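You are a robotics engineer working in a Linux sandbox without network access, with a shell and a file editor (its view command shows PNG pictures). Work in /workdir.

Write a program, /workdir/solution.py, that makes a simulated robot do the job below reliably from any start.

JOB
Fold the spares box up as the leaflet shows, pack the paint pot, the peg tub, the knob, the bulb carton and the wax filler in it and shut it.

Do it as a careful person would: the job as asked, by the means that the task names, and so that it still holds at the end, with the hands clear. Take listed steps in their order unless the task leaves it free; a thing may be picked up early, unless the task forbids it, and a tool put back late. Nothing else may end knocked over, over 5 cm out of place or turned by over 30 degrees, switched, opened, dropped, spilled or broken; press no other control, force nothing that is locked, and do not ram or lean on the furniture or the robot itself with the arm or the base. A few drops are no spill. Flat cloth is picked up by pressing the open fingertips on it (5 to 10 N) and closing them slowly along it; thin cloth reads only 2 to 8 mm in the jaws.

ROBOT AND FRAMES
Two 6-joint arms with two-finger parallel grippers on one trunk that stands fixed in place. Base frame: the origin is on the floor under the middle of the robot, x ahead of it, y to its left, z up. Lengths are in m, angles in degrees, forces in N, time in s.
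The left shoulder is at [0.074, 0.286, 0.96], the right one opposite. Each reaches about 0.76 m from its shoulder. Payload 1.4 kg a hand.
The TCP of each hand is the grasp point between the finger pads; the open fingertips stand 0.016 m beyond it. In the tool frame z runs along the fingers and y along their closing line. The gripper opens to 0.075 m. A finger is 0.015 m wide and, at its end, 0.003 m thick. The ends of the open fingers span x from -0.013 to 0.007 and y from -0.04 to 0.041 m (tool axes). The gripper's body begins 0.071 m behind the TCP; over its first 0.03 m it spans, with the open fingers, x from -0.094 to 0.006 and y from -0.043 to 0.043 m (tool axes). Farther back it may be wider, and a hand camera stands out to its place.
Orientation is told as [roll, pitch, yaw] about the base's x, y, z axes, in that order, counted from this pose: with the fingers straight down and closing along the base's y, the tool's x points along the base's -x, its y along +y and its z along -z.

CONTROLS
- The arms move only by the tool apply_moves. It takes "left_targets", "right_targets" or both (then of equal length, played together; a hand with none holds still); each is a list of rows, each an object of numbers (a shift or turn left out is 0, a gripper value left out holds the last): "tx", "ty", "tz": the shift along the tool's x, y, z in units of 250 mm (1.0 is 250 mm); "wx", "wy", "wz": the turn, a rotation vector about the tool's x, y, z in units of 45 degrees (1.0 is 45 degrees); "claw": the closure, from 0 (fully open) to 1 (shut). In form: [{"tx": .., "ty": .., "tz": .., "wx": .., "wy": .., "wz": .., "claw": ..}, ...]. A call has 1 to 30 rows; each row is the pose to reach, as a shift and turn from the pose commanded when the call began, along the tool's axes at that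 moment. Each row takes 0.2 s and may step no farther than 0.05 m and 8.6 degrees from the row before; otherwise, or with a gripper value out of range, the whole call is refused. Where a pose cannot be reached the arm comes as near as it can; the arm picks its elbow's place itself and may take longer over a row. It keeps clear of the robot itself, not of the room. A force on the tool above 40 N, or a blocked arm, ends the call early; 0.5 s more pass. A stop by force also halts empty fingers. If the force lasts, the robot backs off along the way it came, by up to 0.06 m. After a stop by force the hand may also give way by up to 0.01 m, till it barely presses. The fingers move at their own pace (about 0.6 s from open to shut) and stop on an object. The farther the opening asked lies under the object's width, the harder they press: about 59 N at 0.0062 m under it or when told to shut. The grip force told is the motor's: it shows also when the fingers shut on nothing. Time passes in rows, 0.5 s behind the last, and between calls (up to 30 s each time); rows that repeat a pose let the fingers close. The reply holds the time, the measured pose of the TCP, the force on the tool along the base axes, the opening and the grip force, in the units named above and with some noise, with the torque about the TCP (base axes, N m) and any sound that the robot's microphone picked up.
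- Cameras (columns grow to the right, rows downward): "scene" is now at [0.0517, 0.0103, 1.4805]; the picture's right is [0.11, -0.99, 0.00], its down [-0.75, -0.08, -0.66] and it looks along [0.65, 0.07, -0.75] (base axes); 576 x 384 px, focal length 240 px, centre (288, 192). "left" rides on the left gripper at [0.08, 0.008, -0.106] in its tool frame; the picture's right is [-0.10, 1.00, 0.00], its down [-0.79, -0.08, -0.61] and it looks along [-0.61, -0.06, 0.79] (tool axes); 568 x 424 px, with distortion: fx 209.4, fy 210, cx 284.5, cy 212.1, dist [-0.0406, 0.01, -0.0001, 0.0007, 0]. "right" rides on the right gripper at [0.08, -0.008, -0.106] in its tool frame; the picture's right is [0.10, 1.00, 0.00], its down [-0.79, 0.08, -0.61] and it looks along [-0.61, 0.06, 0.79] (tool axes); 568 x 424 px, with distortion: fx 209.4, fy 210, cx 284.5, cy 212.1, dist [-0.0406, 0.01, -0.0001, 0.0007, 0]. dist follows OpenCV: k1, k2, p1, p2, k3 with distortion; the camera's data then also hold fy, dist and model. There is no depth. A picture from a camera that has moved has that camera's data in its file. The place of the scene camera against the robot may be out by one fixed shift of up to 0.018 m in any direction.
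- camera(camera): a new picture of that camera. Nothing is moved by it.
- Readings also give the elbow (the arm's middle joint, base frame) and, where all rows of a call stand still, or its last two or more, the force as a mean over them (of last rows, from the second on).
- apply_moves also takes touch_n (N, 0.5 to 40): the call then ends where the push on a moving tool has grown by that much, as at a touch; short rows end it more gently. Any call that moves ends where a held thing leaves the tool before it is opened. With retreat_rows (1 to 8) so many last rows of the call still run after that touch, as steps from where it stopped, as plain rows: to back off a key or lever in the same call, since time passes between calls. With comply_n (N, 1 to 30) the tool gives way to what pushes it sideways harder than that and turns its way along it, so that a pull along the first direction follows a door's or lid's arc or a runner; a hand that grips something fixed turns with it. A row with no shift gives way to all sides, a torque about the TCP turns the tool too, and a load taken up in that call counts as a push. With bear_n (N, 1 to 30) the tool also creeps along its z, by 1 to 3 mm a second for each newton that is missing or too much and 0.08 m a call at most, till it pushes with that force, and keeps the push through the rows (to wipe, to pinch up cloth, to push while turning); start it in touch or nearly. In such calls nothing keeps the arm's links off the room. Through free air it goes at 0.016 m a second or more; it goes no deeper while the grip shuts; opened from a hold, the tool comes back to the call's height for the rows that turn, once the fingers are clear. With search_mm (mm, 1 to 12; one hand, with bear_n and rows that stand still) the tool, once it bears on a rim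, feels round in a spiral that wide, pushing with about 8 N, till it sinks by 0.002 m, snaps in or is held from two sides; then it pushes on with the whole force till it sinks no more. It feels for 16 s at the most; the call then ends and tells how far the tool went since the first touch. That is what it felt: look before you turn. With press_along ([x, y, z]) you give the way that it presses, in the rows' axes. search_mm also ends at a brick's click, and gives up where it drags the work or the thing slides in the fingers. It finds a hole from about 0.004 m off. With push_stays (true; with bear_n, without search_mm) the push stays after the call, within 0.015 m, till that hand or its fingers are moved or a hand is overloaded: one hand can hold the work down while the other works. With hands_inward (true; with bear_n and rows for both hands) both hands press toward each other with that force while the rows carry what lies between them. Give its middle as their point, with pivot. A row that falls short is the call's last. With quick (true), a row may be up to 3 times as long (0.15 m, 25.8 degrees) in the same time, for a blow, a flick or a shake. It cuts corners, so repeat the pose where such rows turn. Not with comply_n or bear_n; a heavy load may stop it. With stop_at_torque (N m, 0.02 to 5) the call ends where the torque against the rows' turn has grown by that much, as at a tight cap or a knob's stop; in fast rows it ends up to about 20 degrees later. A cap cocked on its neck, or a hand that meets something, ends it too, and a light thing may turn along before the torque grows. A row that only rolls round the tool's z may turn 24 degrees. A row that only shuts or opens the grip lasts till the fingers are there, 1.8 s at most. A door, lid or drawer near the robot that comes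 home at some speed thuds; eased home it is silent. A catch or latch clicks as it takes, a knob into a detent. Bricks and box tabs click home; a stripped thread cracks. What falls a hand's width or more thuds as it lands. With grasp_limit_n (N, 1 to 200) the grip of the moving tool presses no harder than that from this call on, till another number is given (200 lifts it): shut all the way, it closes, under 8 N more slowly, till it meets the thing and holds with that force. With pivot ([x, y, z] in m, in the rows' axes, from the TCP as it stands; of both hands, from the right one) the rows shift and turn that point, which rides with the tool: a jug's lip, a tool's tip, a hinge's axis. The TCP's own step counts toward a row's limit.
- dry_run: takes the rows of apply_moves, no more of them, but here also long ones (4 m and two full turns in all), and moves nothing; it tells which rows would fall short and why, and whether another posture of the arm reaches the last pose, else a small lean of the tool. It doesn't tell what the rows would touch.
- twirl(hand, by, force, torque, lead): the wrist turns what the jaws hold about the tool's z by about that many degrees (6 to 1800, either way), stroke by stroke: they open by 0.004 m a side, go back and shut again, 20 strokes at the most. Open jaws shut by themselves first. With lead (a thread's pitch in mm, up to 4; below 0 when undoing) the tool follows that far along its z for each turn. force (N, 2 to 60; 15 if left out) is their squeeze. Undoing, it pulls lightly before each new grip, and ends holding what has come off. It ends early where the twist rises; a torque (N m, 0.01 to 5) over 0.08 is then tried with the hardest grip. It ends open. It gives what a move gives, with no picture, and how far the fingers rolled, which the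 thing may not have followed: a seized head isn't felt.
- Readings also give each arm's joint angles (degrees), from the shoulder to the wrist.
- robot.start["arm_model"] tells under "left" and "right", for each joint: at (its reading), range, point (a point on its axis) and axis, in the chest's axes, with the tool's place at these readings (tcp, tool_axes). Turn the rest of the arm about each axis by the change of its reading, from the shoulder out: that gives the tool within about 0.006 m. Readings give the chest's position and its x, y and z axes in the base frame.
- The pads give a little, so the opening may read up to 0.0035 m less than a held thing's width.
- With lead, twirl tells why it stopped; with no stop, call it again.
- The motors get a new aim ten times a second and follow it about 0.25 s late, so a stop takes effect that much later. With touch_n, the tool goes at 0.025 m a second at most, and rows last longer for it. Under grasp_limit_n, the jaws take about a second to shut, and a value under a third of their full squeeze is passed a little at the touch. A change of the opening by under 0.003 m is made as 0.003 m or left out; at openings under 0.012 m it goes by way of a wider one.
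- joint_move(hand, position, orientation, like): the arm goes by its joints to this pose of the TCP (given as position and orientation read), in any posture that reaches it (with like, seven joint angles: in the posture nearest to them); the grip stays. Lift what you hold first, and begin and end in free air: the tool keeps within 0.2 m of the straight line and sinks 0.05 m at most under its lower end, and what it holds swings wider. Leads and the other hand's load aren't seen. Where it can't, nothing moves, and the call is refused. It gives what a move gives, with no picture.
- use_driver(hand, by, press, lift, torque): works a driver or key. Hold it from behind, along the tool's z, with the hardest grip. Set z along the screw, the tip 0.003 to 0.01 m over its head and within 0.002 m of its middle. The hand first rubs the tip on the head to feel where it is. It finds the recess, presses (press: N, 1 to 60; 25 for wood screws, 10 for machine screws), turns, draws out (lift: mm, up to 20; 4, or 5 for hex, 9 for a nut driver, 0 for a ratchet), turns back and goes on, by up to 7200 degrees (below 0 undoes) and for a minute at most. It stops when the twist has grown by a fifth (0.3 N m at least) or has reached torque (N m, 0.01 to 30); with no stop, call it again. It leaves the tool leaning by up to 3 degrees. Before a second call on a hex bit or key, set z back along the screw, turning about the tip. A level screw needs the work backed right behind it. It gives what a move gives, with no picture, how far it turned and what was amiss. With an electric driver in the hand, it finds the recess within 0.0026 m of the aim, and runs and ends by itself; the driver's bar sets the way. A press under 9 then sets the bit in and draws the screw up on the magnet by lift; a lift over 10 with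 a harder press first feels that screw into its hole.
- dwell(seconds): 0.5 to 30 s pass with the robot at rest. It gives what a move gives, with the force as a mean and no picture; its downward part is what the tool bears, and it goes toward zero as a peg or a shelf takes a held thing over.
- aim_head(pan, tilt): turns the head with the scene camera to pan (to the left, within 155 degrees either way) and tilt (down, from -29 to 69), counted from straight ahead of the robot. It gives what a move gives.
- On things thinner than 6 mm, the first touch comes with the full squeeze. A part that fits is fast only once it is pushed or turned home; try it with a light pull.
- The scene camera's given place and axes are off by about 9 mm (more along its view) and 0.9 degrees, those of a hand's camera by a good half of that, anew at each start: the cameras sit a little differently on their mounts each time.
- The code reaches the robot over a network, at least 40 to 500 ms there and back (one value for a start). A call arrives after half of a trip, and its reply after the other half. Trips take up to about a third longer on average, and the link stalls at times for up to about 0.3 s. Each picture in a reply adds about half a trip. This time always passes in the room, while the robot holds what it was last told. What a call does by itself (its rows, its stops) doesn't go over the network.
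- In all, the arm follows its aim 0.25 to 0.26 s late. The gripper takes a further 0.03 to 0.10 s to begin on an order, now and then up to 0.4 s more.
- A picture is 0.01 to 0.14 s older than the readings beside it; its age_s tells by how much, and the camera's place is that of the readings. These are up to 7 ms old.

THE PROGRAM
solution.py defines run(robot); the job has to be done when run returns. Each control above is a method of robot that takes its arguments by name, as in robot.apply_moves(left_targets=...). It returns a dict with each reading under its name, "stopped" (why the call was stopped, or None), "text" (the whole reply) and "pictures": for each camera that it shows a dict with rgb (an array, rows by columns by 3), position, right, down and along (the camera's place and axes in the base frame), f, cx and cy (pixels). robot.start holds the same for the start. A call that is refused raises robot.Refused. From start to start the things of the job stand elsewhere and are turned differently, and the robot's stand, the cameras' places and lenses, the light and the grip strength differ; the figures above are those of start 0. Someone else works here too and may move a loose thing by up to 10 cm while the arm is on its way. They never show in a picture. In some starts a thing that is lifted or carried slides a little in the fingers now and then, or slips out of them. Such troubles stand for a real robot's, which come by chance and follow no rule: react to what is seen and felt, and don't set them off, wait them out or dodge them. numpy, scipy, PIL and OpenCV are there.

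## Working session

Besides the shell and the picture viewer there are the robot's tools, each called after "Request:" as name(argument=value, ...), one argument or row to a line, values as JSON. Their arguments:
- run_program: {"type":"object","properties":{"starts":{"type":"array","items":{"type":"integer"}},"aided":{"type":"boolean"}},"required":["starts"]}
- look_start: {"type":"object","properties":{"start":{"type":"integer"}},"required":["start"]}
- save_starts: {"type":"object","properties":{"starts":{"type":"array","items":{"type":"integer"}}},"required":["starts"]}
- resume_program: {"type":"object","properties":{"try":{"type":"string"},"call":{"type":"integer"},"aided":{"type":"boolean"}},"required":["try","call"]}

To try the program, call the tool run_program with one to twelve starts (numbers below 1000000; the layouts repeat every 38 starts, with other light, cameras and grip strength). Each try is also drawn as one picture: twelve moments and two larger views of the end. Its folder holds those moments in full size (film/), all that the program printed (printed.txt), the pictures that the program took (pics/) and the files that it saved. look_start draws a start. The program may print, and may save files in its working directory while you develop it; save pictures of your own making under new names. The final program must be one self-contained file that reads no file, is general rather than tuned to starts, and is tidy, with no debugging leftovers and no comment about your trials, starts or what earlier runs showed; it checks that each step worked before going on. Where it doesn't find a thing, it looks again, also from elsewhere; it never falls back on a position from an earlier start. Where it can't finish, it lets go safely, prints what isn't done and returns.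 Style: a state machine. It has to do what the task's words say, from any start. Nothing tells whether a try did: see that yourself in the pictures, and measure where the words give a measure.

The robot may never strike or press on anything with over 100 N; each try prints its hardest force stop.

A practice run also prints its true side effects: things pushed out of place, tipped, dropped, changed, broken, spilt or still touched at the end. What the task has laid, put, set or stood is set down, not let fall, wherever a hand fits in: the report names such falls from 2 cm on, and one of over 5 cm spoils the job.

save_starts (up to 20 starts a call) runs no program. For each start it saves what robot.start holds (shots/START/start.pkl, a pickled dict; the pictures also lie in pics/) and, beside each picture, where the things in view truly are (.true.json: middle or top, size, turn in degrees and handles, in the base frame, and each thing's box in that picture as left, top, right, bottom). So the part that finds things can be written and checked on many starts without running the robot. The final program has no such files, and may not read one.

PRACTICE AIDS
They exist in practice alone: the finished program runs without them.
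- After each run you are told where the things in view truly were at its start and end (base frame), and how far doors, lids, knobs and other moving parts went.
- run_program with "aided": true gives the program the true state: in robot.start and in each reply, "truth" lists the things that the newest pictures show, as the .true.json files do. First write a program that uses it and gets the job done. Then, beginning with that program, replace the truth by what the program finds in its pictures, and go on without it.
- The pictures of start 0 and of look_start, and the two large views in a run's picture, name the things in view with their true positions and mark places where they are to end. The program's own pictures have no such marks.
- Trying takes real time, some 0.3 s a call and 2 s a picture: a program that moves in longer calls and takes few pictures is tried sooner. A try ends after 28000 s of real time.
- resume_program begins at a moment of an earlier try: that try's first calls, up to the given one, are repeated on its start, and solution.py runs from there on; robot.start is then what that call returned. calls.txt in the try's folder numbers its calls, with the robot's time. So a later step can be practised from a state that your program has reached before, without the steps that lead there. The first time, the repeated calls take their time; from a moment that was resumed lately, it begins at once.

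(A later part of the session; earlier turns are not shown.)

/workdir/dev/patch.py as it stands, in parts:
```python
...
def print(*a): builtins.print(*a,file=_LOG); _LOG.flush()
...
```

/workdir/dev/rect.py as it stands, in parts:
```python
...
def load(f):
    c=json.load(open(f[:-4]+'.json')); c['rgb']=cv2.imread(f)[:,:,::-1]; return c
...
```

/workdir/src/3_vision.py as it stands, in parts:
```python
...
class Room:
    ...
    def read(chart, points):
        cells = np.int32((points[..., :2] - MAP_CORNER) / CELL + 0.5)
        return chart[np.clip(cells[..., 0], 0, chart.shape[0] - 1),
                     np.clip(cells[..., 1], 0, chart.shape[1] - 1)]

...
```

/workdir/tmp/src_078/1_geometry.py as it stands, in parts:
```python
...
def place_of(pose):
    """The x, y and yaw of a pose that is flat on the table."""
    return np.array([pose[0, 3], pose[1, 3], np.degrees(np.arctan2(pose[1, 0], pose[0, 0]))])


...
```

```bash
cd /workdir && cat src/3_vision.py; cat dev/patch.py
```

```text
# ---------------------------------------------------------------------------------------------
# Seeing the box
# ---------------------------------------------------------------------------------------------

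CARD_WARMTH = 0.1  # log(green / blue) of card above that of the table, in light or shade
EDGE_WIDTH = 3  # pixels on each side of an edge that are compared


def sample(image, pixels):
    pixels = pixels.astype(np.float32).reshape(len(pixels), -1, 2)
    return cv2.remap(image, pixels, None, cv2.INTER_LINEAR, borderMode=cv2.BORDER_REPLICATE)


class Picture:
    """One picture, with its camera's pose in the work frame."""

    def __init__(self, data, pose, joints=None):
        self.pose, self.joints = pose, joints
        self.focal = np.array([data['f'], data.get('fy', data['f'])])
        self.centre = np.array([data['cx'], data['cy']])
        self.distortion = data.get('dist', [0.0] * 5)
        self.rgb = cv2.GaussianBlur(data['rgb'].astype(np.float32), (0, 0), 0.7)
        red, green, blue = np.moveaxis(np.log(self.rgb + 4), -1, 0)
        self.warmth, self.redness, self.light = green - blue, red - green, (red + green + blue) / 3
        self.colours = self.cardness = self.hidden = None
        self.fingers = np.zeros(self.light.shape, bool)

    def project(self, points, pose=None):
        local = carry(inv(self.pose if pose is None else pose), points)
        x, y = np.moveaxis(local[..., :2] / np.maximum(local[..., 2:], 1e-3), -1, 0)
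        k1, k2, p1, p2, k3 = self.distortion
        r = np.minimum(x * x + y * y, 4)
        scale = 1 + r * (k1 + r * (k2 + r * k3))
        bent = np.stack([x * scale + 2 * p1 * x * y + p2 * (r + 2 * x * x),
                         y * scale + p1 * (r + 2 * y * y) + 2 * p2 * x * y], -1)
        return self.centre + self.focal * bent

    def shows(self, pixels, border=4):
        return ((pixels > border) & (pixels < np.array(self.light.shape[::-1]) - border)).all(-1)

    def silhouette(self, points):
        """The pixels that a convex body covers."""
        corners = cv2.convexHull(np.int32(np.clip(self.project(points), -2000, 2000)))
        return cv2.fillConvexPoly(np.zeros(self.light.shape, np.uint8), corners, 1) > 0

    def sum_over(self, row_sums, points):
        """The sum of an image over a convex body's silhouette, from the sums along its rows."""
        corners = cv2.convexHull(self.project(points).astype(np.float32))[:, 0]
        sides = np.roll(corners, -1, 0) - corners
        along = corners[:, None] + sides[:, None] * (np.arange(8)[:, None] + 0.5) / 8 - [0.5, 0]
        return sample(row_sums, along).mean(1) @ sides[:, 1]

    def card_colours(self, blank):
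        """The warmth, brightness and redness of the card, taken from the flat blank."""
        middle = np.array(list(itertools.product(span(-0.12, 0.26, 0.01), span(-0.08, 0.08, 0.01), [0])))
        pixels = self.project(carry(blank.pose, middle))
        pixels = pixels[self.shows(pixels)]
        values = np.array([sample(image, pixels) for image in (self.warmth, self.light, self.redness)])
        return np.median(values[:, values[1] > np.percentile(values[1], 80) - 0.3], 1)

    def set_colours(self, colours):
        """Tell card from table, and mask what is neither (mostly the robot)."""
        self.colours = colours
        cardness = (self.warmth - colours[0]) / CARD_WARMTH + 1
        shade = colours[1] - cv2.blur(self.light, (3, 3))
        other = (cardness < -0.75) | (shade > 1.3) | (shade > 0.85) & (cardness < 0.4)
        self.cardness = np.clip(cardness, 0, 1).astype(np.float32)
        self.hidden = cv2.dilate(other.astype(np.float32), np.ones((5, 5)))
        return self

    def expected_edges(self, box, pose):
        """The edges of the box that should show: card against table, or lit against shaded."""
        points, outward, normals = box.edges()
        eye = pose[:3, 3]
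        distance = norm(points - eye, axis=1)
        sight = (points - eye) / distance[:, None]
        across = unit(np.cross(sight, np.cross(outward, normals)))
        across *= np.sign((across * outward).sum(1) + 1e-9)[:, None]
        corners = points + normals * np.sign((across * normals).sum(1))[:, None] * CARD / 2
        step = (CARD + 1.5 * distance / self.focal[0])[:, None]
        behind = box.first_hit(eye, corners + across * step)[0]
        visible = (1 - box.first_hit(eye, points)[1]) * distance < 0.006
        faces = box.frames()[behind, :3, 2]
        lit = (-np.sign((normals * sight).sum(1)) * normals[:, 2]
               + np.sign((faces * sight).sum(1)) * faces[:, 2])
        over_beam = points + (eye - points) * np.clip(BEAM_TOP / eye[2], 0, 1)
        visible &= np.minimum(points[:, 0], over_beam[:, 0]) > BEAM_FRONT + 0.025
        outline = behind < 0
        points = np.where(outline[:, None], corners, points)
        keep = (visible & (outline | (abs(lit) > 0.35)) & self.shows(self.project(points, pose))
                & (sight @ pose[:3, 2] > 0.3))
        return (points[keep], np.cross(outward, normals)[keep], across[keep],
                np.where(outline, 0, np.sign(lit))[keep], BLANK.edge_panels[keep])

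    def match(self, box, pose, reach):
        """Look for the expected edges within so many metres of where they should be."""
        points, tangents, across, shading, panels = self.expected_edges(box, pose)
        if not len(points):
            return None
        pixels = self.project(points, pose)
        slopes = np.stack([self.project(points + 1e-4 * axis, pose) - pixels
                           for axis in (X, Y, Z)], -1) / 1e-4
        normals = unit(np.einsum('nij,nj->ni', slopes, tangents))[:, ::-1] * [1, -1]
        normals *= np.sign(np.einsum('ni,nij,nj->n', normals, slopes, across))[:, None]
        slopes = np.einsum('ni,nij->nj', normals, slopes)
        window = np.clip(reach * norm(slopes, axis=1), 1.5, 30)
        half = int(window.max()) + 2
        steps = np.arange(-half - EDGE_WIDTH, half + EDGE_WIDTH + 1)
        lines = pixels[:, None] + normals[:, None] * steps[:, None]
        values = np.where(shading[:, None] == 0, sample(self.cardness, lines),
                          shading[:, None] * sample(self.light, lines) / 0.3).astype(np.float32)
        kernel = np.r_[[1.0] * EDGE_WIDTH, 0, [-1.0] * EDGE_WIDTH][None] / EDGE_WIDTH
        inner = slice(EDGE_WIDTH, -EDGE_WIDTH)
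        hidden = cv2.filter2D(sample(self.hidden, lines), -1, abs(kernel))[:, inner] > 0.01
        response = cv2.filter2D(values, -1, kernel)[:, inner]
        before, peak, after = response[:, :-2], response[:, 1:-1], response[:, 2:]
        found = np.where((peak >= before) & (peak >= after) & ~hidden[:, 1:-1],
                         np.clip(peak, 0, 1), 0)
        offsets = (np.arange(1 - half, half)
                   + 0.5 * (before - after) / np.minimum(before - 2 * peak + after, -1e-6))
        worth = found * np.exp(-0.5 * (np.clip(offsets, -99, 99) / window[:, None]) ** 2)
        best = np.arange(len(points)), worth.argmax(1)
        return dict(points=points, panels=panels, slopes=slopes, window=window,
                    offsets=offsets[best], found=(found[best] > 0.45) & (worth[best] > 0.05),
                    worth=worth[best], open=~hidden[:, half], outline=shading == 0)


def edge_jacobians(box, eye, match):
    """How the matched edges move in the picture with the box's place, the creases and the camera."""
    points, slopes = match['points'], match['slopes']
    frames = box.frames()
    axes = np.einsum('pij,pj->pi', frames[:, :3, :3], BLANK.axes)
    pivots = carry(frames, BLANK.pivots[:, None])[:, 0]
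    turns = (np.cross(axes, points[:, None] - pivots) * slopes[:, None]).sum(-1)
    of_box = np.c_[slopes[:, :2], np.radians(turns) * BLANK.carried_by[match['panels']]]
    return of_box, -np.c_[slopes, np.cross(points - eye, slopes)]


def nudged(pose, vector):
    """A camera's pose after a small shift and a small turn about its own place."""
    return shift(*pose[:3, 3]) @ pose_from(vector) @ shift(*-pose[:3, 3]) @ pose


def fit_box(box, pictures, box_slack, camera_slacks, reaches):
    """Fit the box's place and creases, and each camera's pose, to the edges in the pictures.

    The slacks say how far each may be off: x, y, yaw and the creases; each camera's shift and turn.
    Returns the box, the cameras' poses and the information that the edges gave on all of these.
    """
    size = len(box_slack)
    prior = np.diag(np.r_[box_slack, np.repeat(camera_slacks, 3)] ** -2.0)
    change, information = np.zeros(len(prior)), np.zeros_like(prior)

    def state():
        angles = {name: box.angles[name] + by for name, by in zip(BLANK.names[1:], change[3:])}
        poses = [nudged(picture.pose, by) for picture, by in zip(pictures, change[size:].reshape(-1, 6))]
        return Box(placed(*place_of(box.pose) + change[:3]), angles), poses

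    for reach in reaches:
        now, poses = state()
        rows, offsets, spreads = [np.zeros((0, len(prior)))], [[]], [[]]
        for k, (picture, pose) in enumerate(zip(pictures, poses)):
            match = picture.match(now, pose, reach)
            if match is None:
                continue
            row = np.zeros((len(match['points']), len(prior)))
            row[:, :size], row[:, size + 6 * k:size + 6 * k + 6] = edge_jacobians(now, pose[:3, 3], match)
            found = match['found']
            rows.append(row[found])
            offsets.append(match['offsets'][found])
            spreads.append(np.maximum(match['window'] / 4, np.where(match['outline'], 0.7, 1.0))[found])
        rows, offsets, spreads = map(np.concatenate, (rows, offsets, spreads))
        step = np.zeros(len(prior))
        for _ in range(6):
            weights = 0.5 / (spreads ** 2 + (offsets - rows @ step) ** 2)
            information = rows.T @ (rows * weights[:, None])
            step = np.linalg.solve(information + prior, rows.T @ (weights * offsets) - prior @ change)
        change += step
    return *state(), information


def agreement(box, pictures, poses, reach=0.002):
    """For each panel, how many of its edge points are borne out, and how many should be."""
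    tally = np.zeros((2, len(BLANK.names)))
    for picture, pose in zip(pictures, poses):
        match = picture.match(box, pose, reach)
        if match is not None:
            seen = match['open']
            tally += [np.bincount(match['panels'][seen], counts[seen], len(BLANK.names))
                      for counts in (np.minimum(match['worth'] / 0.7, 1), np.ones(len(seen)))]
    return tally


# ---------------------------------------------------------------------------------------------
# The table and what stands on it
# ---------------------------------------------------------------------------------------------

CELL = 0.005
MAP_CORNER = np.array([0.0, -0.7])
MAP_POINTS = np.stack(np.meshgrid(np.arange(0, 1.0, CELL), np.arange(-0.7, 0.8, CELL), [0.0],
                                  indexing='ij'), -1)[:, :, 0]
WORK_AREA = (abs(MAP_POINTS[..., 0] - 0.45) < 0.25) & (abs(MAP_POINTS[..., 1]) < 0.42)
BOARD_HEIGHT = 0.012


def from_above(picture, image, height=0.0):
    """An image of this picture as a map of the plane at that height."""
    return sample(image, picture.project(MAP_POINTS + height * Z))


def distance_to(mask):
    """A map of the distance to a region; inside of it, less than zero."""
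    outside, inside = (cv2.distanceTransform(np.uint8(part), cv2.DIST_L2, 5) for part in (~mask, mask))
    return np.where(mask, 0.5 - inside, outside - 0.5) * CELL


def opened(mask, size):
    disc = cv2.getStructuringElement(cv2.MORPH_ELLIPSE, (size, size))
    return cv2.morphologyEx(mask.astype(np.uint8), cv2.MORPH_OPEN, disc) > 0


def largest_part(mask):
    count, labels, stats, _ = cv2.connectedComponentsWithStats(mask.astype(np.uint8))
    return labels == 1 + stats[1:, 4].argmax() if count > 1 else mask


def hull_of(mask):
    filled = np.zeros(mask.shape, np.uint8)
    if mask.any():
        cv2.fillConvexPoly(filled, cv2.convexHull(cv2.findNonZero(mask.astype(np.uint8))), 1)
    return filled > 0


def search_box(picture, box, ignore):
    """Where on the table the outline of the box, folded as it is, suits the scene picture best."""
    card = from_above(picture, picture.cardness) * ~ignore
    eye, middle, size = picture.pose[:3, 3], box.pose[:2, 3], 80
    found = []
    for yaw in range(-180, 180, 4):
        shape = np.zeros((2 * size + 1, 2 * size + 1), np.uint8)
        for frame, corners in zip(box.changed(pose=placed(*middle, yaw)).frames(), BLANK.corners):
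            corners = carry(frame, corners)
            on_table = eye[:2] + (corners - eye)[:, :2] * eye[2] / (eye[2] - corners[:, 2:])
            cv2.fillPoly(shape, [np.int32((on_table - middle)[:, ::-1] / CELL + size + 0.5)], 1)
        shape = shape.astype(np.float32)
        scores = cv2.filter2D(card, -1, 1.1 * shape - cv2.GaussianBlur(shape, (0, 0), 3))
        best = np.where(WORK_AREA, scores, -np.inf).argmax()
        found.append((scores.flat[best], *MAP_POINTS.reshape(-1, 3)[best, :2], yaw))
    return box.changed(pose=placed(*max(found)[1:]))


def search_blank(picture):
    """The flat blank in a first scene picture, whose colours are set on the way."""
    warmth, redness, light = (from_above(picture, image)
                              for image in (picture.warmth, picture.redness, picture.light))
    bright = WORK_AREA & (light > np.percentile(light[WORK_AREA], 75) - 0.2)
    card = bright & (warmth > np.percentile(warmth[bright], 70))
    picture.set_colours([np.median(image[card]) for image in (warmth, light, redness)])
    board = (redness > picture.colours[2] + 0.04) | (light < picture.colours[1] - 0.3)
    blank = search_box(picture, Box(placed(0.4, 0.0, 0.0)), board)
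    picture.set_colours(picture.card_colours(blank))
    return blank


class Room:
    """Maps of the table top, the board and the things that stand tall on the table."""

    def __init__(self, picture, blank):
        cardness = (from_above(picture, picture.warmth) - picture.colours[0]) / CARD_WARMTH + 1
        light = from_above(picture, picture.light) - picture.colours[1]
        card = distance_to(blank.clearance(MAP_POINTS[:, :, None], np.zeros(1)) < 0.002) < 0.012
        in_view = picture.shows(picture.project(MAP_POINTS)) & (MAP_POINTS[..., 0] > 0.22)
        wood = (abs(cardness) < 0.55) & (light > -0.55)
        free = largest_part(opened((wood | card) & in_view, 5))
        top = hull_of(opened(free & wood, 5) | in_box(blank, MAP_POINTS))
        white = (cardness < -0.6) & (light > -0.15) & (distance_to(top) < 0.15)
        count, labels = cv2.connectedComponents(opened(top & ~free, 5).astype(np.uint8))
        brown = np.bincount(labels.ravel(), ((cardness > 0.3) * 1.0 - white).ravel(), count)
        self.board = hull_of(labels == 1 + brown[1:].argmax()) if count > 1 else labels > 0
        tall = opened((top & ~free | white) & in_view & (distance_to(self.board) > 0.03), 7)
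        first_row = in_view.any(1).argmax()
        top[:first_row] = top[first_row + 1]
        self.to_board, self.to_tall = distance_to(self.board), distance_to(tall)
        self.on_table = -distance_to(top)
        self.spares = {}  # the poses of those that are not in the box

    @staticmethod
    def read(chart, points):
        cells = np.int32((points[..., :2] - MAP_CORNER) / CELL + 0.5)
        return chart[np.clip(cells[..., 0], 0, chart.shape[0] - 1),
                     np.clip(cells[..., 1], 0, chart.shape[1] - 1)]

    def clearance(self, middles, radii):
        """How far balls (..., balls, 3) are from the board, the spares and what stands tall."""
        board = np.maximum(self.read(self.to_board, middles), middles[..., 2] - BOARD_HEIGHT)
        apart = (np.minimum(board, self.read(self.to_tall, middles)) - radii).min(-1)
        for name, pose in self.spares.items():
            apart = np.minimum(apart, SPARES[name].clearance(pose, middles, radii))
        return apart


# ======================= DEV PATCH =======================
import builtins, pickle, time, base64, zlib, traceback
_LOG=open('log.txt','w')
def print(*a): builtins.print(*a,file=_LOG); _LOG.flush()
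SHORT={'left side':'LS','right side':'RS','left front ear':'LFE','right front ear':'RFE','left back ear':'LBE','right back ear':'RBE','front wall':'FW','wall top':'WT','inner wall':'IW','back wall':'BW','lid':'LID','lid flap':'TK','left lid wing':'LW','right lid wing':'RW'}
class D: pics=0; n=0; truth={}; G=None; looks=[]; job=None; last={}; t=0
class Proxy:
    def __init__(s,r): s._r=r; s.start=r.start; s.Refused=r.Refused
    def __getattr__(s,k):
        f=getattr(s._r,k)
        def g(**kw):
            D.n+=1; r=f(**kw); D.t=r.get('t',D.t)
            if k=='camera':
                for t in r.get('truth') or []: D.truth[t['name']]=dict(t,call=D.n)
                D.pics+=1; open('piclist.txt','a').write('%d %s\n'%(D.n,kw['camera']))
            else:
                x=[l for l in r['text'].split('\n') if l.strip() and not l.startswith(('left_','right_','chest','head','t:','left joints','right joints','stopped in'))]
                if r.get('stopped') or x: print('  #%d'%D.n,k,r.get('stopped') or '',' / '.join(x)[:260])
            return r
        return g
def true_box(since):
    T={k:v for k,v in D.truth.items() if v['call']>since}
    if 'spares box' not in T: return None,{},0
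    b=T['spares box']; A=[(0,0)]; B=[b['centre'][:2]]
    for n,p in (('left side',(0,.1065)),('right side',(0,-.1065)),('front wall',(-.0766,0)),('back wall',(.0766,0))):
        if 'spares box '+n in T: A.append(p); B.append(T['spares box '+n]['pivot'][:2])
    A,B=np.array(A),np.array(B); yaw=b['yaw']+90
    if len(A)>2 and b['tilt']<3:
        a,c=A-A.mean(0),B-B.mean(0); yaw=np.degrees(np.arctan2((a[:,0]*c[:,1]-a[:,1]*c[:,0]).sum(),(a*c).sum()))
    P=placed(0,0,yaw); P[:2,3]=B.mean(0)-P[:2,:2]@A.mean(0)
    return (P if D.G is None else D.G@P),{k[11:]:v['now'] for k,v in T.items() if 'now' in v},b['tilt']
def fp(p): return '(%.3f %.3f %.1f)'%tuple(place_of(p))
def snap(tag='',always=True):
    n=D.n; D.job.rig.robot.camera(camera='scene'); P,A,tilt=true_box(n)
    ch={k:v for k,v in A.items() if abs(v-D.last.get(k,0))>2}; D.last.update(ch)
    mv=P is not None and distance_between(place_of(P),D.last.get('P',np.zeros(3)))>.004
    if mv: D.last['P']=place_of(P)
    if always or ch or mv: print('  #%d'%D.n,tag,fp(P) if mv else '','tilt %d'%tilt if tilt else '',' '.join('%s=%.0f'%(SHORT[k],v) for k,v in ch.items()))
_pic=Rig.picture
def picture(self,side=None):
    p=_pic(self,side); p.call=D.n; p.index=D.pics-1; p.side=side; return p
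Rig.picture=picture
def watch(name):
    f=getattr(Performer,name)
    def g(self,*a,**k):
        before=self.box; n=D.n; pics=[]; op=self.rig.picture; err=None; t0=time.process_time()
        self.rig.picture=lambda side=None:(pics.append(op(side)),pics[-1])[1]
        try: out=f(self,*a,**k)
        except Setback as e: err=e; out=None
        finally: del self.rig.picture
        if not pics:
            if err: raise err
            return out
        P,A,tilt=true_box(pics[0].call-1)
        D.looks.append(dict(kind=name,args=a,before=(before.pose,before.angles),after=(self.box.pose,self.box.angles),truth=(P,A,tilt),hands={s:(self.rig.pose(s),self.rig.gap(s),self.rig.joints(s)) for s in (1,-1)},
            pics=[dict(call=p.call,index=p.index,side=p.side,pose=p.pose,colours=p.colours,f=p.focal[0],fy=p.focal[1],cx=p.centre[0],cy=p.centre[1],dist=p.distortion) for p in pics]))
        pickle.dump(D.looks,open('looks.pkl','wb'))
        if P is None: print(' %s #%d'%(name,D.n),fp(self.box.pose),' '.join('%s=%.0f'%(SHORT[k],v) for k,v in self.box.angles.items() if k!='floor' and abs(v-before.angles[k])>3),err or '')
        else:
            d=(place_of(self.box.pose)-place_of(P))*[1e3,1e3,1]
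            if name=='inspect' or err or abs(d).max()>3 or any(abs(self.box.angles[k]-v)>5 for k,v in A.items()): print(' %s #%d'%(name,D.n),fp(P),'err %.0f %.0f %.1f'%tuple(d),'tilt %d'%tilt if tilt else '',' '.join('%s=%.0f%s'%(SHORT[k],v,'(%+.0f)'%(self.box.angles[k]-v) if abs(self.box.angles[k]-v)>3 else '') for k,v in A.items() if abs(v-D.last.get(k,0))>2 or abs(self.box.angles[k]-v)>5),err or '')
            D.last.update(A); D.last['P']=place_of(P)
            if OPT.get('truth'):
                self.box=Box(P if OPT['truth']>1 or err or abs(d).max()>6 else self.box.pose,before.angles|A); err=None
        if err: raise err
        return out
    setattr(Performer,name,g)
watch('look'); watch('inspect')
def trace(name):
    f=getattr(Performer,name)
    def g(self,side,*a,**k):
        try: return f(self,side,*a,**k)
        finally:
            if OPT.get('snap') and (OPT['snap']==1 or any(w==D.job.task or w!='lid' and w in D.job.task for w in OPT['snap'].split(','))):
                r=self.rig; e=(inv(self.box.pose)@r.pose(side))[:3,3]-(inv(self.box.pose)@r.aim(side))[:3,3]; fr=traceback.extract_stack()[-2]
                snap('%s %s:%d %s lag%s g%.0f F%s'%(name,fr.name[:10],fr.lineno%100,'LR'[side<0],np.int32(np.round(e*1e3)),r.gap(side)*1e3,np.int32(r.reading[r.arms[side].name+'_contact_force'])),norm(e)>.008 and name=='move' or name in('grip','jaws') and .004<r.gap(side)<.02)
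    setattr(Performer,name,g)
for _n in ('move','grip','push','jaws'): trace(_n)
_send=Rig.send; D.moves=[]
def send(self,paths,gap=None,**k):
    out=_send(self,paths,gap,**k)
    for side in paths: n=self.arms[side].name; D.moves.append((D.n,side,self.commanded[side],self.read_pose(side),self.reading[n+'_contact_force'],self.reading[n+'_ft_torque']))
    return out
Rig.send=send
def save_state(job,state):
    r=job.rig; S=dict(state=state,n=D.n,G=D.G,rig={k:v for k,v in r.__dict__.items() if k not in('robot','reading','arms','picture')},arms={s:a.__dict__ for s,a in r.arms.items()},room=job.room.__dict__,box=(job.do.box.pose,job.do.box.angles),
        job={k:v for k,v in job.__dict__.items() if k not in('rig','room','planner','do','packer')},packed=job.packer.packed)
    open('state_%03d.pkl'%D.n,'wb').write(zlib.compress(pickle.dumps(S)))
def stage(name):
    f=getattr(Job,name)
    def g(self):
        if name in('position','inspect','fold') or name.startswith(('pack','shut','pick')): save_state(self,name)
        if name in ('fold',): print('== %s #%d t=%.0f'%(self.task,D.n,D.t),fp(self.do.box.pose),*(self.style or {}).values())
        elif name not in('inspect','position'): print('== %s #%d t=%.0f'%(name,D.n,D.t))
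        if name=='position' and OPT.get('until') in self.to_fold: return None
        out=f(self)
        if name=='fold' and OPT.get('once'): self.do.inspect(); return None
        if name=='survey':
            P=true_box(0)[0]
            if P is not None: D.G=None; D.G=self.do.box.pose@inv(true_box(0)[0]); print('gauge',fp(D.G))
        return out
    g.__name__=name; setattr(Job,name,g)
for _n in [k for k,v in vars(Job).items() if callable(v) and v.__code__.co_argcount==1]: stage(_n)
_find=Packer.find
def find(self,name,pictures,*a):
    ok=_find(self,name,pictures,*a); t=D.truth.get(name); hand=pictures[0].side
    if t and t['call']>=pictures[0].call and ok and D.G is not None:
        c=carry(D.G,np.array([t['centre']])-[0,0,.74+SPARES[name].height/2])[0]; P=self.where(name); d=(P[:3,3]-c)*1e3
        y=wrap(place_of(P)[2]-t['yaw']-place_of(D.G)[2],180)*(not SPARES[name].round)
        if len(pictures)>1 or norm(d)>18: print('  find',name,len(pictures),hand,'err %.0f %.0f %.0f, %.0f'%(*d,y),'tilt %d'%t['tilt'] if t['tilt'] else '')
    elif not ok and (hand or t and t['call']>=pictures[0].call): print('  not seen',name,len(pictures),hand,'#%d'%D.n)
    return ok
Packer.find=find
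_tr=Packer.transfer
def transfer(self,name,plan):
    v=plan.hold[:3,2]; print('  %s %s room %.0f worth %.0f head %d tilt %.0f %.0f'%(name,'LR'[plan.side<0],plan.room*1e3,plan.worth*1e3,plan.heading,*np.degrees(np.arcsin(v[:2]))),fp(self.where(name)),'->',fp(inv(self.do.box.pose)@plan.goal)); return _tr(self,name,plan)
Packer.transfer=transfer
_ch=Planner.best_place
def best_place(self,step,styles,box):
    r=_ch(self,step,styles,box)
    print('  choose',*getattr(step,'keywords',{}).values(),'room %.0f'%(r[0]*1e3),'(%.3f %.3f %.0f)'%tuple(r[1]),*(r[2] or {}).values())
    return r
Planner.best_place=best_place
MOST_SETBACKS=OPT.get('setbacks',MOST_SETBACKS)
def run(robot):
    try:
        if STATE:
            S=pickle.loads(zlib.decompress(base64.b64decode(STATE))); job=D.job=Job.__new__(Job); r=job.rig=Rig.__new__(Rig); r.robot=Proxy(robot); r.sounds=''; r.__dict__.update(S['rig']); r.arms={s:Arm(s) for s in (1,-1)}
            for s in r.arms: r.arms[s].__dict__.update(S['arms'][s])
            D.G=S['G']; D.n=S['n']; r.wait(.5); job.room=Room.__new__(Room); job.room.__dict__=S['room']; job.planner=Planner(r,job.room); job.do=Performer(r,job.planner,Box(*S['box'])); job.__dict__.update(S['job']); job.tries['setbacks']=0
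            job.packer=Packer(job.do); job.packer.packed=S.get('packed',{})
            if not isinstance(job.room.spares,dict): job.room.spares={n:shift(*c[:2],.012) for n,c in zip(SPARES,job.room.spares)}
            if 'experiment' in globals(): save_state(job,S['state']); return experiment(job,job.do,r)
            job.run(getattr(job,OPT.get('state',S['state'])))
        else:
            job=D.job=Job(Proxy(robot)); job.run(job.survey)
    except Exception: print(traceback.format_exc()[-1500:])
    finally: pickle.dump(D.moves,open('moves.pkl','wb')); print('END #%d t=%.0f cpu=%.0f'%(D.n,D.t,time.process_time()))
```

```bash
cd /workdir && dev/lg 079_start0 | cut -c1-220 | head -70
```

```text
--- runs/079_start0
== survey #0 t=0
gauge (-0.007 0.021 0.6)
== calibrate #4 t=10
 inspect #45 (0.421 0.125 -16.3) err -1 0 -0.1   
== left side #45 t=96 (0.421 0.125 -16.4) 20 0 15 0
Setback: the jaws read 0 mm where they should hold the card.
== recover #73 t=155
 inspect #82 (0.407 0.107 -15.0) err -2 -1 -0.4   
== left side #82 t=167 (0.405 0.106 -15.4) 20 0 15 0
Setback: the jaws read 0 mm where they should hold the card.
== recover #110 t=225
 inspect #119 (0.392 0.091 -13.8) err 0 -0 -0.2   
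  not seen bulb carton 1 None #119
== left side #119 t=236 (0.393 0.090 -14.1) 20 0 15 0
Setback: the jaws read 0 mm where they should hold the card.
== recover #147 t=294
 inspect #156 (0.383 0.078 -12.7) err -0 -0 -0.1   
  not seen peg tub 1 None #156
  not seen bulb carton 1 None #156
== left side #156 t=305 (0.383 0.078 -12.8) 20 0 15 0.035
Setback: the jaws read 0 mm where they should hold the card.
== give_up #184 t=363
Not done: left side.
END #184 t=363 cpu=12
```

```bash
cd /workdir && ls runs/079_start0 runs/079_start0/film runs/079_start0/pics | head -70; sed -n 44,75p runs/079_start0/calls.txt | cut -c1-200; for s in 19 31 12 15; do dev/lg 079_start$s | cut -c1-200 | head -16; done
```

```text
runs/079_start0:
calls.txt
film
film.png
log.txt
looks.pkl
moves.pkl
piclist.txt
pics
printed.txt
solution.py
state_040.pkl
state_045.pkl
state_077.pkl
state_082.pkl
state_114.pkl
state_119.pkl
state_151.pkl
state_156.pkl

runs/079_start0/film:
00_0s.png
01_29s.png
02_55s.png
03_88s.png
04_102s.png
05_130s.png
06_155s.png
07_189s.png
08_228s.png
09_279s.png
10_313s.png
11_363s.png

runs/079_start0/pics:
000_left.json
000_left.png
000_right.json
000_right.png
000_scene.json
000_scene.png
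005_scene.json
005_scene.png
007_left.json
007_left.png
010_left.json
010_left.png
012_left.json
012_left.png
016_left.json
016_left.png
018_left.json
018_left.png
021_left.json
021_left.png
024_left.json
024_left.png
027_left.json
027_left.png
031_right.json
031_right.png
033_right.json
033_right.png
036_right.json
036_right.png
038_right.json
038_right.png
041_right.json
041_right.png
043_right.json
44 96.7 s camera
45 97.0 s camera
46 101.9 s apply_moves
47 104.2 s apply_moves
48 104.4 s camera
49 104.7 s camera
50 106.2 s apply_moves
51 110.0 s apply_moves
52 111.3 s apply_moves
53 113.0 s apply_moves
54 119.8 s apply_moves
55 122.3 s apply_moves
56 125.0 s dwell
57 130.1 s apply_moves
58 131.4 s apply_moves
59 133.9 s apply_moves
60 135.5 s apply_moves
61 137.2 s apply_moves
62 138.7 s apply_moves
63 138.9 s camera
64 139.3 s camera
65 140.8 s apply_moves
66 145.5 s apply_moves
67 145.7 s camera
68 146.1 s camera
69 147.3 s apply_moves
70 149.1 s apply_moves
71 152.6 s apply_moves
72 153.7 s apply_moves
73 154.8 s apply_moves
74 155.9 s apply_moves
75 157.5 s apply_moves
--- runs/079_start19
== survey #0 t=0
gauge (-0.012 0.000 0.1)
== calibrate #4 t=9
 inspect #46 (0.325 0.177 8.9) err -0 -1 0.2   
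  choose 1 room 26 (0.401 0.242 8) 20 0 30 0
 inspect #66 (0.389 0.225 3.9) err -0 -0 0.1   
== left side #66 t=154 (0.388 0.225 4.0) 20 0 30 0.035
Setback: the jaws read 0 mm where they should hold the card.
== recover #94 t=222
  #97 apply_moves stopped in row 1 (right hand): the arm was blocked (hand on something outside); the commanded pose is now the measured one stops so far: 1
  #98 apply_moves  stops so far: 1
  #99 apply_moves  stops so far: 1
  #100 apply_moves  stops so far: 1
 inspect #103 (0.390 0.224 3.9) err -1 -0 -0.0   
== left side #103 t=236 (0.389 0.224 3.9) 20 0 30 0.035
--- runs/079_start31
== survey #0 t=0
gauge (-0.006 0.012 -0.4)
== calibrate #4 t=10
 inspect #45 (0.326 0.082 -19.5) err 0 0 0.1   
== left side #45 t=92 (0.326 0.082 -19.4) 20 0.04 0 0.035
Setback: the jaws read 0 mm where they should hold the card.
== recover #73 t=149
 inspect #82 (0.320 0.071 -19.4) err 0 -0 -0.1   
== left side #82 t=160 (0.320 0.071 -19.5) 20 0.04 0 0.035
Setback: the jaws read 0 mm where they should hold the card.
== recover #110 t=216
 inspect #119 (0.313 0.059 -19.3) err 0 -0 -0.2   
  choose 1 room 28 (0.382 0.089 -16) 20 0 15 0
 inspect #139 (0.384 0.102 -24.3) err -1 -0 0.0   
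== left side #139 t=260 (0.383 0.102 -24.3) 20 0 15 0.035
--- runs/079_start12
== survey #0 t=0
gauge (0.015 0.010 -0.4)
== calibrate #4 t=7
 inspect #45 (0.435 0.297 -22.4) err -1 -1 -0.0   
  choose 1 room 26 (0.438 0.242 8) 20 0 30 0
 look #53 (0.435 0.297 -22.4) err 3 -1 0.1   
 inspect #65 (0.445 0.265 -12.6) err -1 -2 -0.1   
  choose 1 room 26 (0.438 0.242 8) 20 0 30 0
 inspect #85 (0.443 0.263 -11.4) err -1 -1 0.0   
  choose 1 room 26 (0.438 0.242 8) 20 0 30 0
 inspect #105 (0.444 0.262 -10.2) err -1 -1 -0.1   
  choose 1 room 26 (0.438 0.242 8) 20 0 30 0
 inspect #125 (0.444 0.260 -9.0) err -0 -1 -0.1   
  choose 1 room 26 (0.438 0.242 8) 20 0 30 0
 look #133 (0.444 0.260 -9.1) err 4 -0 0.0   
--- runs/079_start15
== survey #0 t=0
gauge (0.015 -0.000 -0.8)
== calibrate #4 t=10
 inspect #45 (0.414 0.153 54.7) err -0 -1 0.1   
  not seen wax filler 1 None #45
  choose 1 room 28 (0.401 0.089 0) 20 0 15 0
 inspect #65 (0.397 0.101 39.2) err -16 -2 -17.2   
  choose 1 room 28 (0.401 0.089 0) 20 0 15 0
 inspect #85 (0.398 0.083 34.1) err -22 2 -14.3   
  choose 1 room 28 (0.401 0.089 0) 20 0 15 0
 inspect #105 (0.410 0.076 26.0) err -18 1 -13.4   
  choose 1 room 28 (0.419 0.050 8) 20 0 15 0
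 inspect #125 (0.414 0.055 20.4) err 1 -2 0.1   
  choose 1 room 28 (0.419 0.050 8) 20 0 15 0
 inspect #145 (0.422 0.049 17.9) err 0 -1 -0.0   
```

```bash
cd /workdir && cat dev/pic | head -40; python3 - <<'E'
from PIL import Image
a=[Image.open(f'runs/079_start0/pics/{n}.png') for n in ('064_scene','063_left')] if 0 else None
import glob
print([p.split('/')[-1] for p in sorted(glob.glob('runs/079_start0/pics/0[4-8]*.png'))])
E
```

```text
#!/usr/bin/env python3
"""dev/pic RUN calls(a-b,c) [cam] [mont args] -> montage of the pictures of those calls"""
import sys,glob,os,subprocess,shutil
d=sorted(glob.glob('/workdir/runs/'+sys.argv[1]+'*'))[0]; L=[l.split() for l in open(d+'/piclist.txt')]; F=[f for f in sorted(glob.glob(d+'/pics/*.png'),key=lambda f:int(os.path.basename(f).split('_')[0])) if '/000_' not in f][-len(L):]
R=[(int(p.split('-')[0]),int(p.split('-')[-1])) for p in sys.argv[2].split(',')]; a=sys.argv[3:]; cam=a.pop(0) if a and not a[0].startswith('-') else ''
out=[]; os.makedirs('/tmp/pp',exist_ok=True)
for (n,c),f in zip(L,F):
    if any(x<=int(n)<=y for x,y in R) and cam in c: out.append('/tmp/pp/c%s_%s.png'%(n,c)); shutil.copy(f,out[-1])
subprocess.run(['python3','/workdir/dev/mont.py']+out+a)
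['041_right.png', '043_right.png', '046_right.png', '049_right.png', '052_scene.png', '056_scene.png', '057_left.png', '058_right.png', '062_left.png', '063_scene.png', '081_right.png', '082_scene.png', '085_left.png', '086_scene.png']
```

View /workdir/runs/079_start0/film.png

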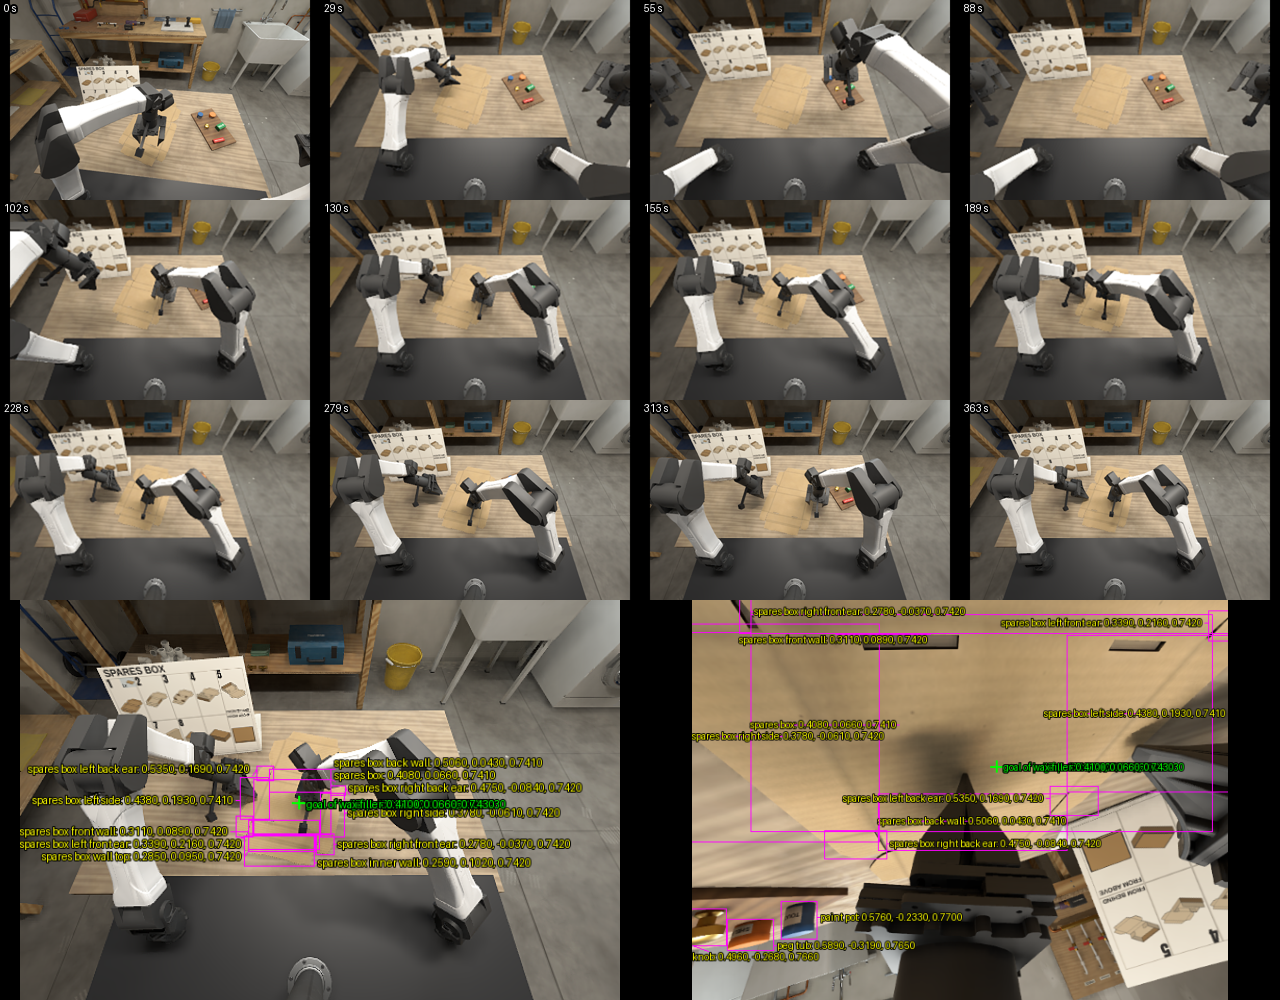

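```bash
cd /workdir && cat dev/off.py; cat > tmp/a1.py <<'E'
import sys,pickle,glob,zlib
exec(open('dev/off.py').read())
for run,lo,hi in [(a.split(':')[0],*map(int,a.split(':')[1].split('-'))) for a in sys.argv[1:]]:
    d=glob.glob('runs/'+run)[0]; print(run)
    L=pickle.load(open(d+'/looks.pkl','rb')); M=pickle.load(open(d+'/moves.pkl','rb'))
    ev=[]
    for l in L:
        c=l['pics'][0]['call']
        if lo<=c<=hi: ev.append((c,'%s %s %s'%(l['kind'],np.round(place_of(l['truth'][0]),3) if l['truth'][0] is not None else None,{k:round(v,1) for k,v in l['truth'][1].items() if abs(v)>.5})))
    for n,side,cmd,rd,F,T in M:
        if lo<=n<=hi: ev.append((n,'%s cmd %s lag %s F %s'%('LR'[side<0],np.round(cmd[:3,3],3),np.int32(np.round((rd-cmd)[:3,3]*1e3)),np.int32(F))))
    for e in sorted(ev,key=lambda e:e[0]): print(' ',*e)
E
python3 tmp/a1.py 079_start0:46-73 079_start3:46-75
```

```text
"""offline helpers: exec the program's source parts + load collected data"""
import glob, pickle, sys, time
for _f in sorted(glob.glob('/workdir/src/[0-9]*.py')): exec(compile(open(_f).read(),_f,'exec'))
np.set_printoptions(precision=4, suppress=True, linewidth=200)
RUNS={int(d.split('start')[1]):d for d in glob.glob('/workdir/runs/05[5-8]_*')}
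def loadrun(d):
    out=pickle.load(open(d+'/data.pkl','rb')); fs=[f for f in sorted(glob.glob(d+'/pics/*.png')) if '000_' not in f]
    for o,f in zip(out,fs): o['pic']['rgb']=cv2.imread(f)[:,:,::-1]; o['file']=f
    return out
def told(d):
    T=shift(*(np.array(d['position'])-[0,0,.74])); T[:3,:3]=Rotation.from_matrix(np.array([d['right'],d['down'],d['along']]).T).as_matrix(); return T
def truebox(truth):
    b=next(t for t in truth if t['name']=='spares box'); return Box(placed(*b['centre'][:2],b['yaw']+90))
def tile(ims,cols,out='/workdir/tmp/a.png'):
    H=max(i.shape[0] for i in ims);W=max(i.shape[1] for i in ims); M=np.zeros((H*((len(ims)+cols-1)//cols),W*cols,3),np.uint8)
    for k,i in enumerate(ims): M[k//cols*H:k//cols*H+i.shape[0],k%cols*W:k%cols*W+i.shape[1]]=i
    cv2.imwrite(out,M[:,:,::-1])
079_start0
  46 R cmd [ 0.389 -0.026  0.069] lag [-1  1  3] F [0 0 1]
  47 L cmd [0.458 0.24  0.06 ] lag [1 0 3] F [-3  0  0]
  48 look [  0.421   0.125 -16.234] {}
  50 L cmd [0.469 0.215 0.015] lag [-1  0  1] F [-4  0  1]
  51 L cmd [ 0.425  0.238 -0.042] lag [ 35 -19  44] F [ 0  0 17]
  52 R cmd [ 0.39  -0.026  0.021] lag [-1  1  2] F [ 0 -1  0]
  53 R cmd [ 0.384 -0.031 -0.   ] lag [ 2  3 10] F [-1 -1  5]
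  55 R cmd [0.428 0.108 0.182] lag [ 1 -1  0] F [-1 -4  0]
  57 R cmd [ 0.391 -0.023  0.019] lag [-2 -2 -3] F [0 2 0]
  58 R cmd [ 0.391 -0.026  0.069] lag [-2 -1 -5] F [1 2 0]
  59 L cmd [0.469 0.215 0.005] lag [-6  0  2] F [0 1 0]
  60 L cmd [0.459 0.244 0.069] lag [-3 -1 -5] F [ 1  0 -1]
  61 L cmd [0.477 0.25  0.062] lag [-1 -2  1] F [-2 -1  0]
  62 R cmd [0.405 0.091 0.063] lag [-3 -1 -1] F [-2 -3  0]
  63 look [  0.423   0.124 -16.525] {'right side': 1.0}
  65 R cmd [0.431 0.103 0.02 ] lag [-1 -1  2] F [-1  0  0]
  66 R cmd [ 0.383  0.049 -0.052] lag [38 46 60] F [-1  0 13]
  67 look [  0.423   0.124 -16.525] {'right side': 1.0}
  69 L cmd [0.478 0.249 0.025] lag [ 0 -2  0] F [0 1 0]
  70 L cmd [0.475 0.252 0.004] lag [ 2 -4 10] F [-1  0  3]
  71 L cmd [0.462 0.195 0.034] lag [ 1  2 -1] F [ 0 -1  0]
  72 L cmd [0.467 0.213 0.017] lag [ 0 -2  0] F [-2  0  0]
  73 L cmd [0.467 0.213 0.017] lag [ 0 -2  0] F [0 0 0]
079_start3
  46 R cmd [0.454 0.085 0.063] lag [-1  0  5] F [ 0 -2  0]
  47 L cmd [0.356 0.348 0.055] lag [ 0 -2  0] F [0 0 0]
  48 look [ 0.402  0.22  11.05 ] {}
  50 L cmd [0.374 0.334 0.009] lag [-1 -2  0] F [-1  0  0]
  51 L cmd [ 0.34   0.345 -0.029] lag [26 -8 30] F [-2  0 21]
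  52 R cmd [0.455 0.087 0.015] lag [1 1 7] F [0 0 1]
  53 R cmd [ 0.447  0.08  -0.011] lag [ 5  5 16] F [-2 -2  5]
  55 R cmd [0.431 0.222 0.175] lag [ 15 -41   6] F [-3 -9  2]
  57 R cmd [0.454 0.09  0.014] lag [ 0  2 -4] F [3 2 0]
  58 R cmd [0.455 0.087 0.063] lag [-3  1 -7] F [-2 -2  0]
  59 L cmd [ 0.374  0.334 -0.001] lag [-5  1  3] F [0 2 3]
  60 L cmd [0.353 0.352 0.064] lag [-3  0 -4] F [-2  0 -1]
  61 L cmd [0.371 0.364 0.059] lag [-2  0 -1] F [ 0 -1  0]
  62 R cmd [0.403 0.197 0.048] lag [0 3 2] F [ 0 -1  0]
  63 look [ 0.404  0.221 11.555] {'left side': 10.0, 'left back ear': 0.6, 'front wall': 0.9, 'right side': 0.8}
  65 R cmd [0.435 0.221 0.012] lag [-1  2  4] F [-4 -6  1]
  66 R cmd [ 0.387  0.154 -0.086] lag [43 62 88] F [-1 -2 15]
  67 look [ 0.404  0.221 11.555] {'left side': 10.0, 'left back ear': 0.6, 'front wall': 0.9, 'right side': 0.8}
  69 L cmd [0.373 0.362 0.023] lag [ 0  1 -1] F [0 0 0]
  70 L cmd [0.37  0.364 0.003] lag [ 0 -1  9] F [-2  0  5]
  71 L cmd [0.384 0.311 0.03 ] lag [ 0 17 -7] F [-1  4  0]
  72 L cmd [0.38  0.328 0.013] lag [ 2  6 -2] F [-2 -1  1]
  73 L cmd [0.38  0.328 0.013] lag [3 3 4] F [-2  2  3]
  74 R cmd [0.437 0.22  0.002] lag [-1  2  4] F [-1 -1  0]
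  75 R cmd [0.402 0.193 0.056] lag [ 2  0 -5] F [ 3  4 -1]
```

```bash
cd /workdir && python3 tmp/a1.py 079_start12:48-90 079_start15:48-86 | cut -c1-120
```

```text
079_start12
  49 L cmd [0.45  0.357 0.014] lag [-1 -1  1] F [-1  0  0]
  50 L cmd [ 0.442  0.359 -0.005] lag [ 5 -1 10] F [-2  0  5]
  51 R cmd [0.378 0.205 0.055] lag [-3  1  4] F [2 4 0]
  52 look [  0.435   0.297 -22.445] {}
  54 R cmd [0.411 0.215 0.016] lag [-3  1  2] F [-3 -5  1]
  55 R cmd [ 0.401  0.201 -0.015] lag [ 6 12 24] F [-3 -3  5]
  56 L cmd [ 0.39   0.3   -0.011] lag [26  8 13] F [1 1 3]
  56 R cmd [ 0.449  0.143 -0.018] lag [-2 27 26] F [-2 -1  3]
  57 L cmd [0.412 0.307 0.001] lag [5 1 2] F [1 1 0]
  58 L cmd [0.373 0.317 0.059] lag [ 1 -1  0] F [ 1  1 -1]
  59 R cmd [0.451 0.165 0.004] lag [-5  5  4] F [-4 -4  1]
  60 R cmd [0.424 0.135 0.061] lag [-3  3 -4] F [2 2 0]
  61 L cmd [0.345 0.289 0.27 ] lag [-1  1 -3] F [0 0 0]
  62 R cmd [ 0.349 -0.25   0.269] lag [-2  1 -2] F [0 0 0]
  63 inspect [  0.445   0.265 -12.6  ] {}
  66 L cmd [0.464 0.341 0.052] lag [ 0 -1  3] F [-1  0  1]
  67 look [  0.445   0.265 -12.543] {}
  69 L cmd [0.492 0.32  0.013] lag [-3 -3  1] F [-1  0  1]
  70 L cmd [ 0.482  0.322 -0.008] lag [ 5 -3 12] F [-2  0  5]
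  71 R cmd [0.434 0.161 0.054] lag [-1  0  3] F [-1 -1  0]
  72 look [  0.445   0.265 -12.574] {}
  74 R cmd [0.467 0.174 0.015] lag [-1  2  3] F [-4 -6  0]
  75 R cmd [ 0.455  0.161 -0.017] lag [ 8 13 25] F [-3 -5  5]
  76 L cmd [ 0.432  0.311 -0.014] lag [32  6 17] F [3 2 2]
  76 R cmd [ 0.485  0.155 -0.013] lag [-4 18 21] F [-3 -2  2]
  77 L cmd [0.457 0.315 0.001] lag [7 2 2] F [0 0 0]
  78 L cmd [0.42  0.328 0.059] lag [ 1 -1 -1] F [ 0  0 -1]
  79 R cmd [0.485 0.17  0.005] lag [-2  4  5] F [-1  0  1]
  80 R cmd [0.455 0.142 0.061] lag [-4  2 -5] F [ 4  4 -1]
  81 L cmd [0.345 0.289 0.27 ] lag [ 0  0 -3] F [0 0 0]
  82 R cmd [ 0.349 -0.25   0.269] lag [ 2  1 -3] F [0 0 0]
  83 inspect [  0.443   0.263 -11.41 ] {}
  86 L cmd [0.461 0.34  0.052] lag [1 1 0] F [1 0 1]
  87 look [  0.443   0.263 -11.419] {}
  89 L cmd [0.491 0.319 0.013] lag [-2 -2  0] F [-3  0  1]
  90 L cmd [ 0.481  0.321 -0.008] lag [ 7 -1 13] F [0 0 4]
079_start15
  49 L cmd [0.371 0.234 0.019] lag [-3  0  1] F [-1  0  0]
  50 L cmd [0.36  0.238 0.002] lag [ 3 -3  6] F [-1  1  4]
  51 R cmd [0.431 0.073 0.056] lag [0 1 7] F [3 2 0]
  52 look [ 0.414  0.153 54.601] {}
  54 R cmd [0.435 0.101 0.012] lag [-1  0  3] F [0 0 0]
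  55 R cmd [ 0.429  0.091 -0.012] lag [ 4  6 16] F [3 2 3]
  56 L cmd [0.436 0.158 0.002] lag [-17   3   4] F [-1  0  4]
  56 R cmd [ 0.347  0.005 -0.014] lag [16 17 14] F [0 0 2]
  57 L cmd [0.429 0.158 0.006] lag [-7  1  1] F [0 0 1]
  58 L cmd [0.425 0.188 0.069] lag [-2 -3 -4] F [ 3  0 -1]
  59 R cmd [0.358 0.027 0.001] lag [ 2 -1  0] F [1 1 0]
  60 R cmd [0.332 0.014 0.065] lag [ 3  2 -1] F [1 0 0]
  61 L cmd [0.343 0.307 0.273] lag [-1 -3 -2] F [0 0 0]
  62 R cmd [ 0.347 -0.237  0.267] lag [ 0  1 -2] F [0 0 0]
  63 inspect [ 0.397  0.101 39.163] {}
  66 L cmd [0.38  0.226 0.062] lag [2 0 3] F [0 0 2]
  67 look [ 0.397  0.101 39.197] {}
  69 L cmd [0.402 0.21  0.018] lag [-2  2  0] F [-1  0  1]
  70 L cmd [0.392 0.214 0.001] lag [ 5 -1  7] F [0 1 5]
  71 R cmd [0.43  0.041 0.056] lag [-2  0  1] F [0 0 0]
  72 look [ 0.397  0.101 39.182] {}
  74 R cmd [0.438 0.066 0.011] lag [-2  0  2] F [-1 -2  1]
  75 R cmd [ 0.43   0.057 -0.012] lag [ 5  7 15] F [-2 -2  3]
  76 L cmd [0.467 0.16  0.001] lag [-10   4   5] F [-5  1  4]
  76 R cmd [ 0.384  0.004 -0.018] lag [24 20 20] F [2 1 2]
  77 L cmd [0.465 0.161 0.006] lag [-6  3  1] F [0 0 0]
  78 L cmd [0.458 0.19  0.069] lag [-4 -1 -5] F [-1  0 -1]
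  79 R cmd [0.403 0.025 0.001] lag [5 0 2] F [0 1 0]
  80 R cmd [0.377 0.011 0.064] lag [ 2  2 -1] F [1 0 0]
  81 L cmd [0.343 0.307 0.273] lag [ 2 -1 -1] F [0 0 0]
  82 R cmd [ 0.347 -0.237  0.267] lag [-1  0 -3] F [0 0 0]
  83 inspect [ 0.398  0.083 34.107] {}
  86 L cmd [0.368 0.194 0.063] lag [-1 -1  0] F [-2  0  0]
```

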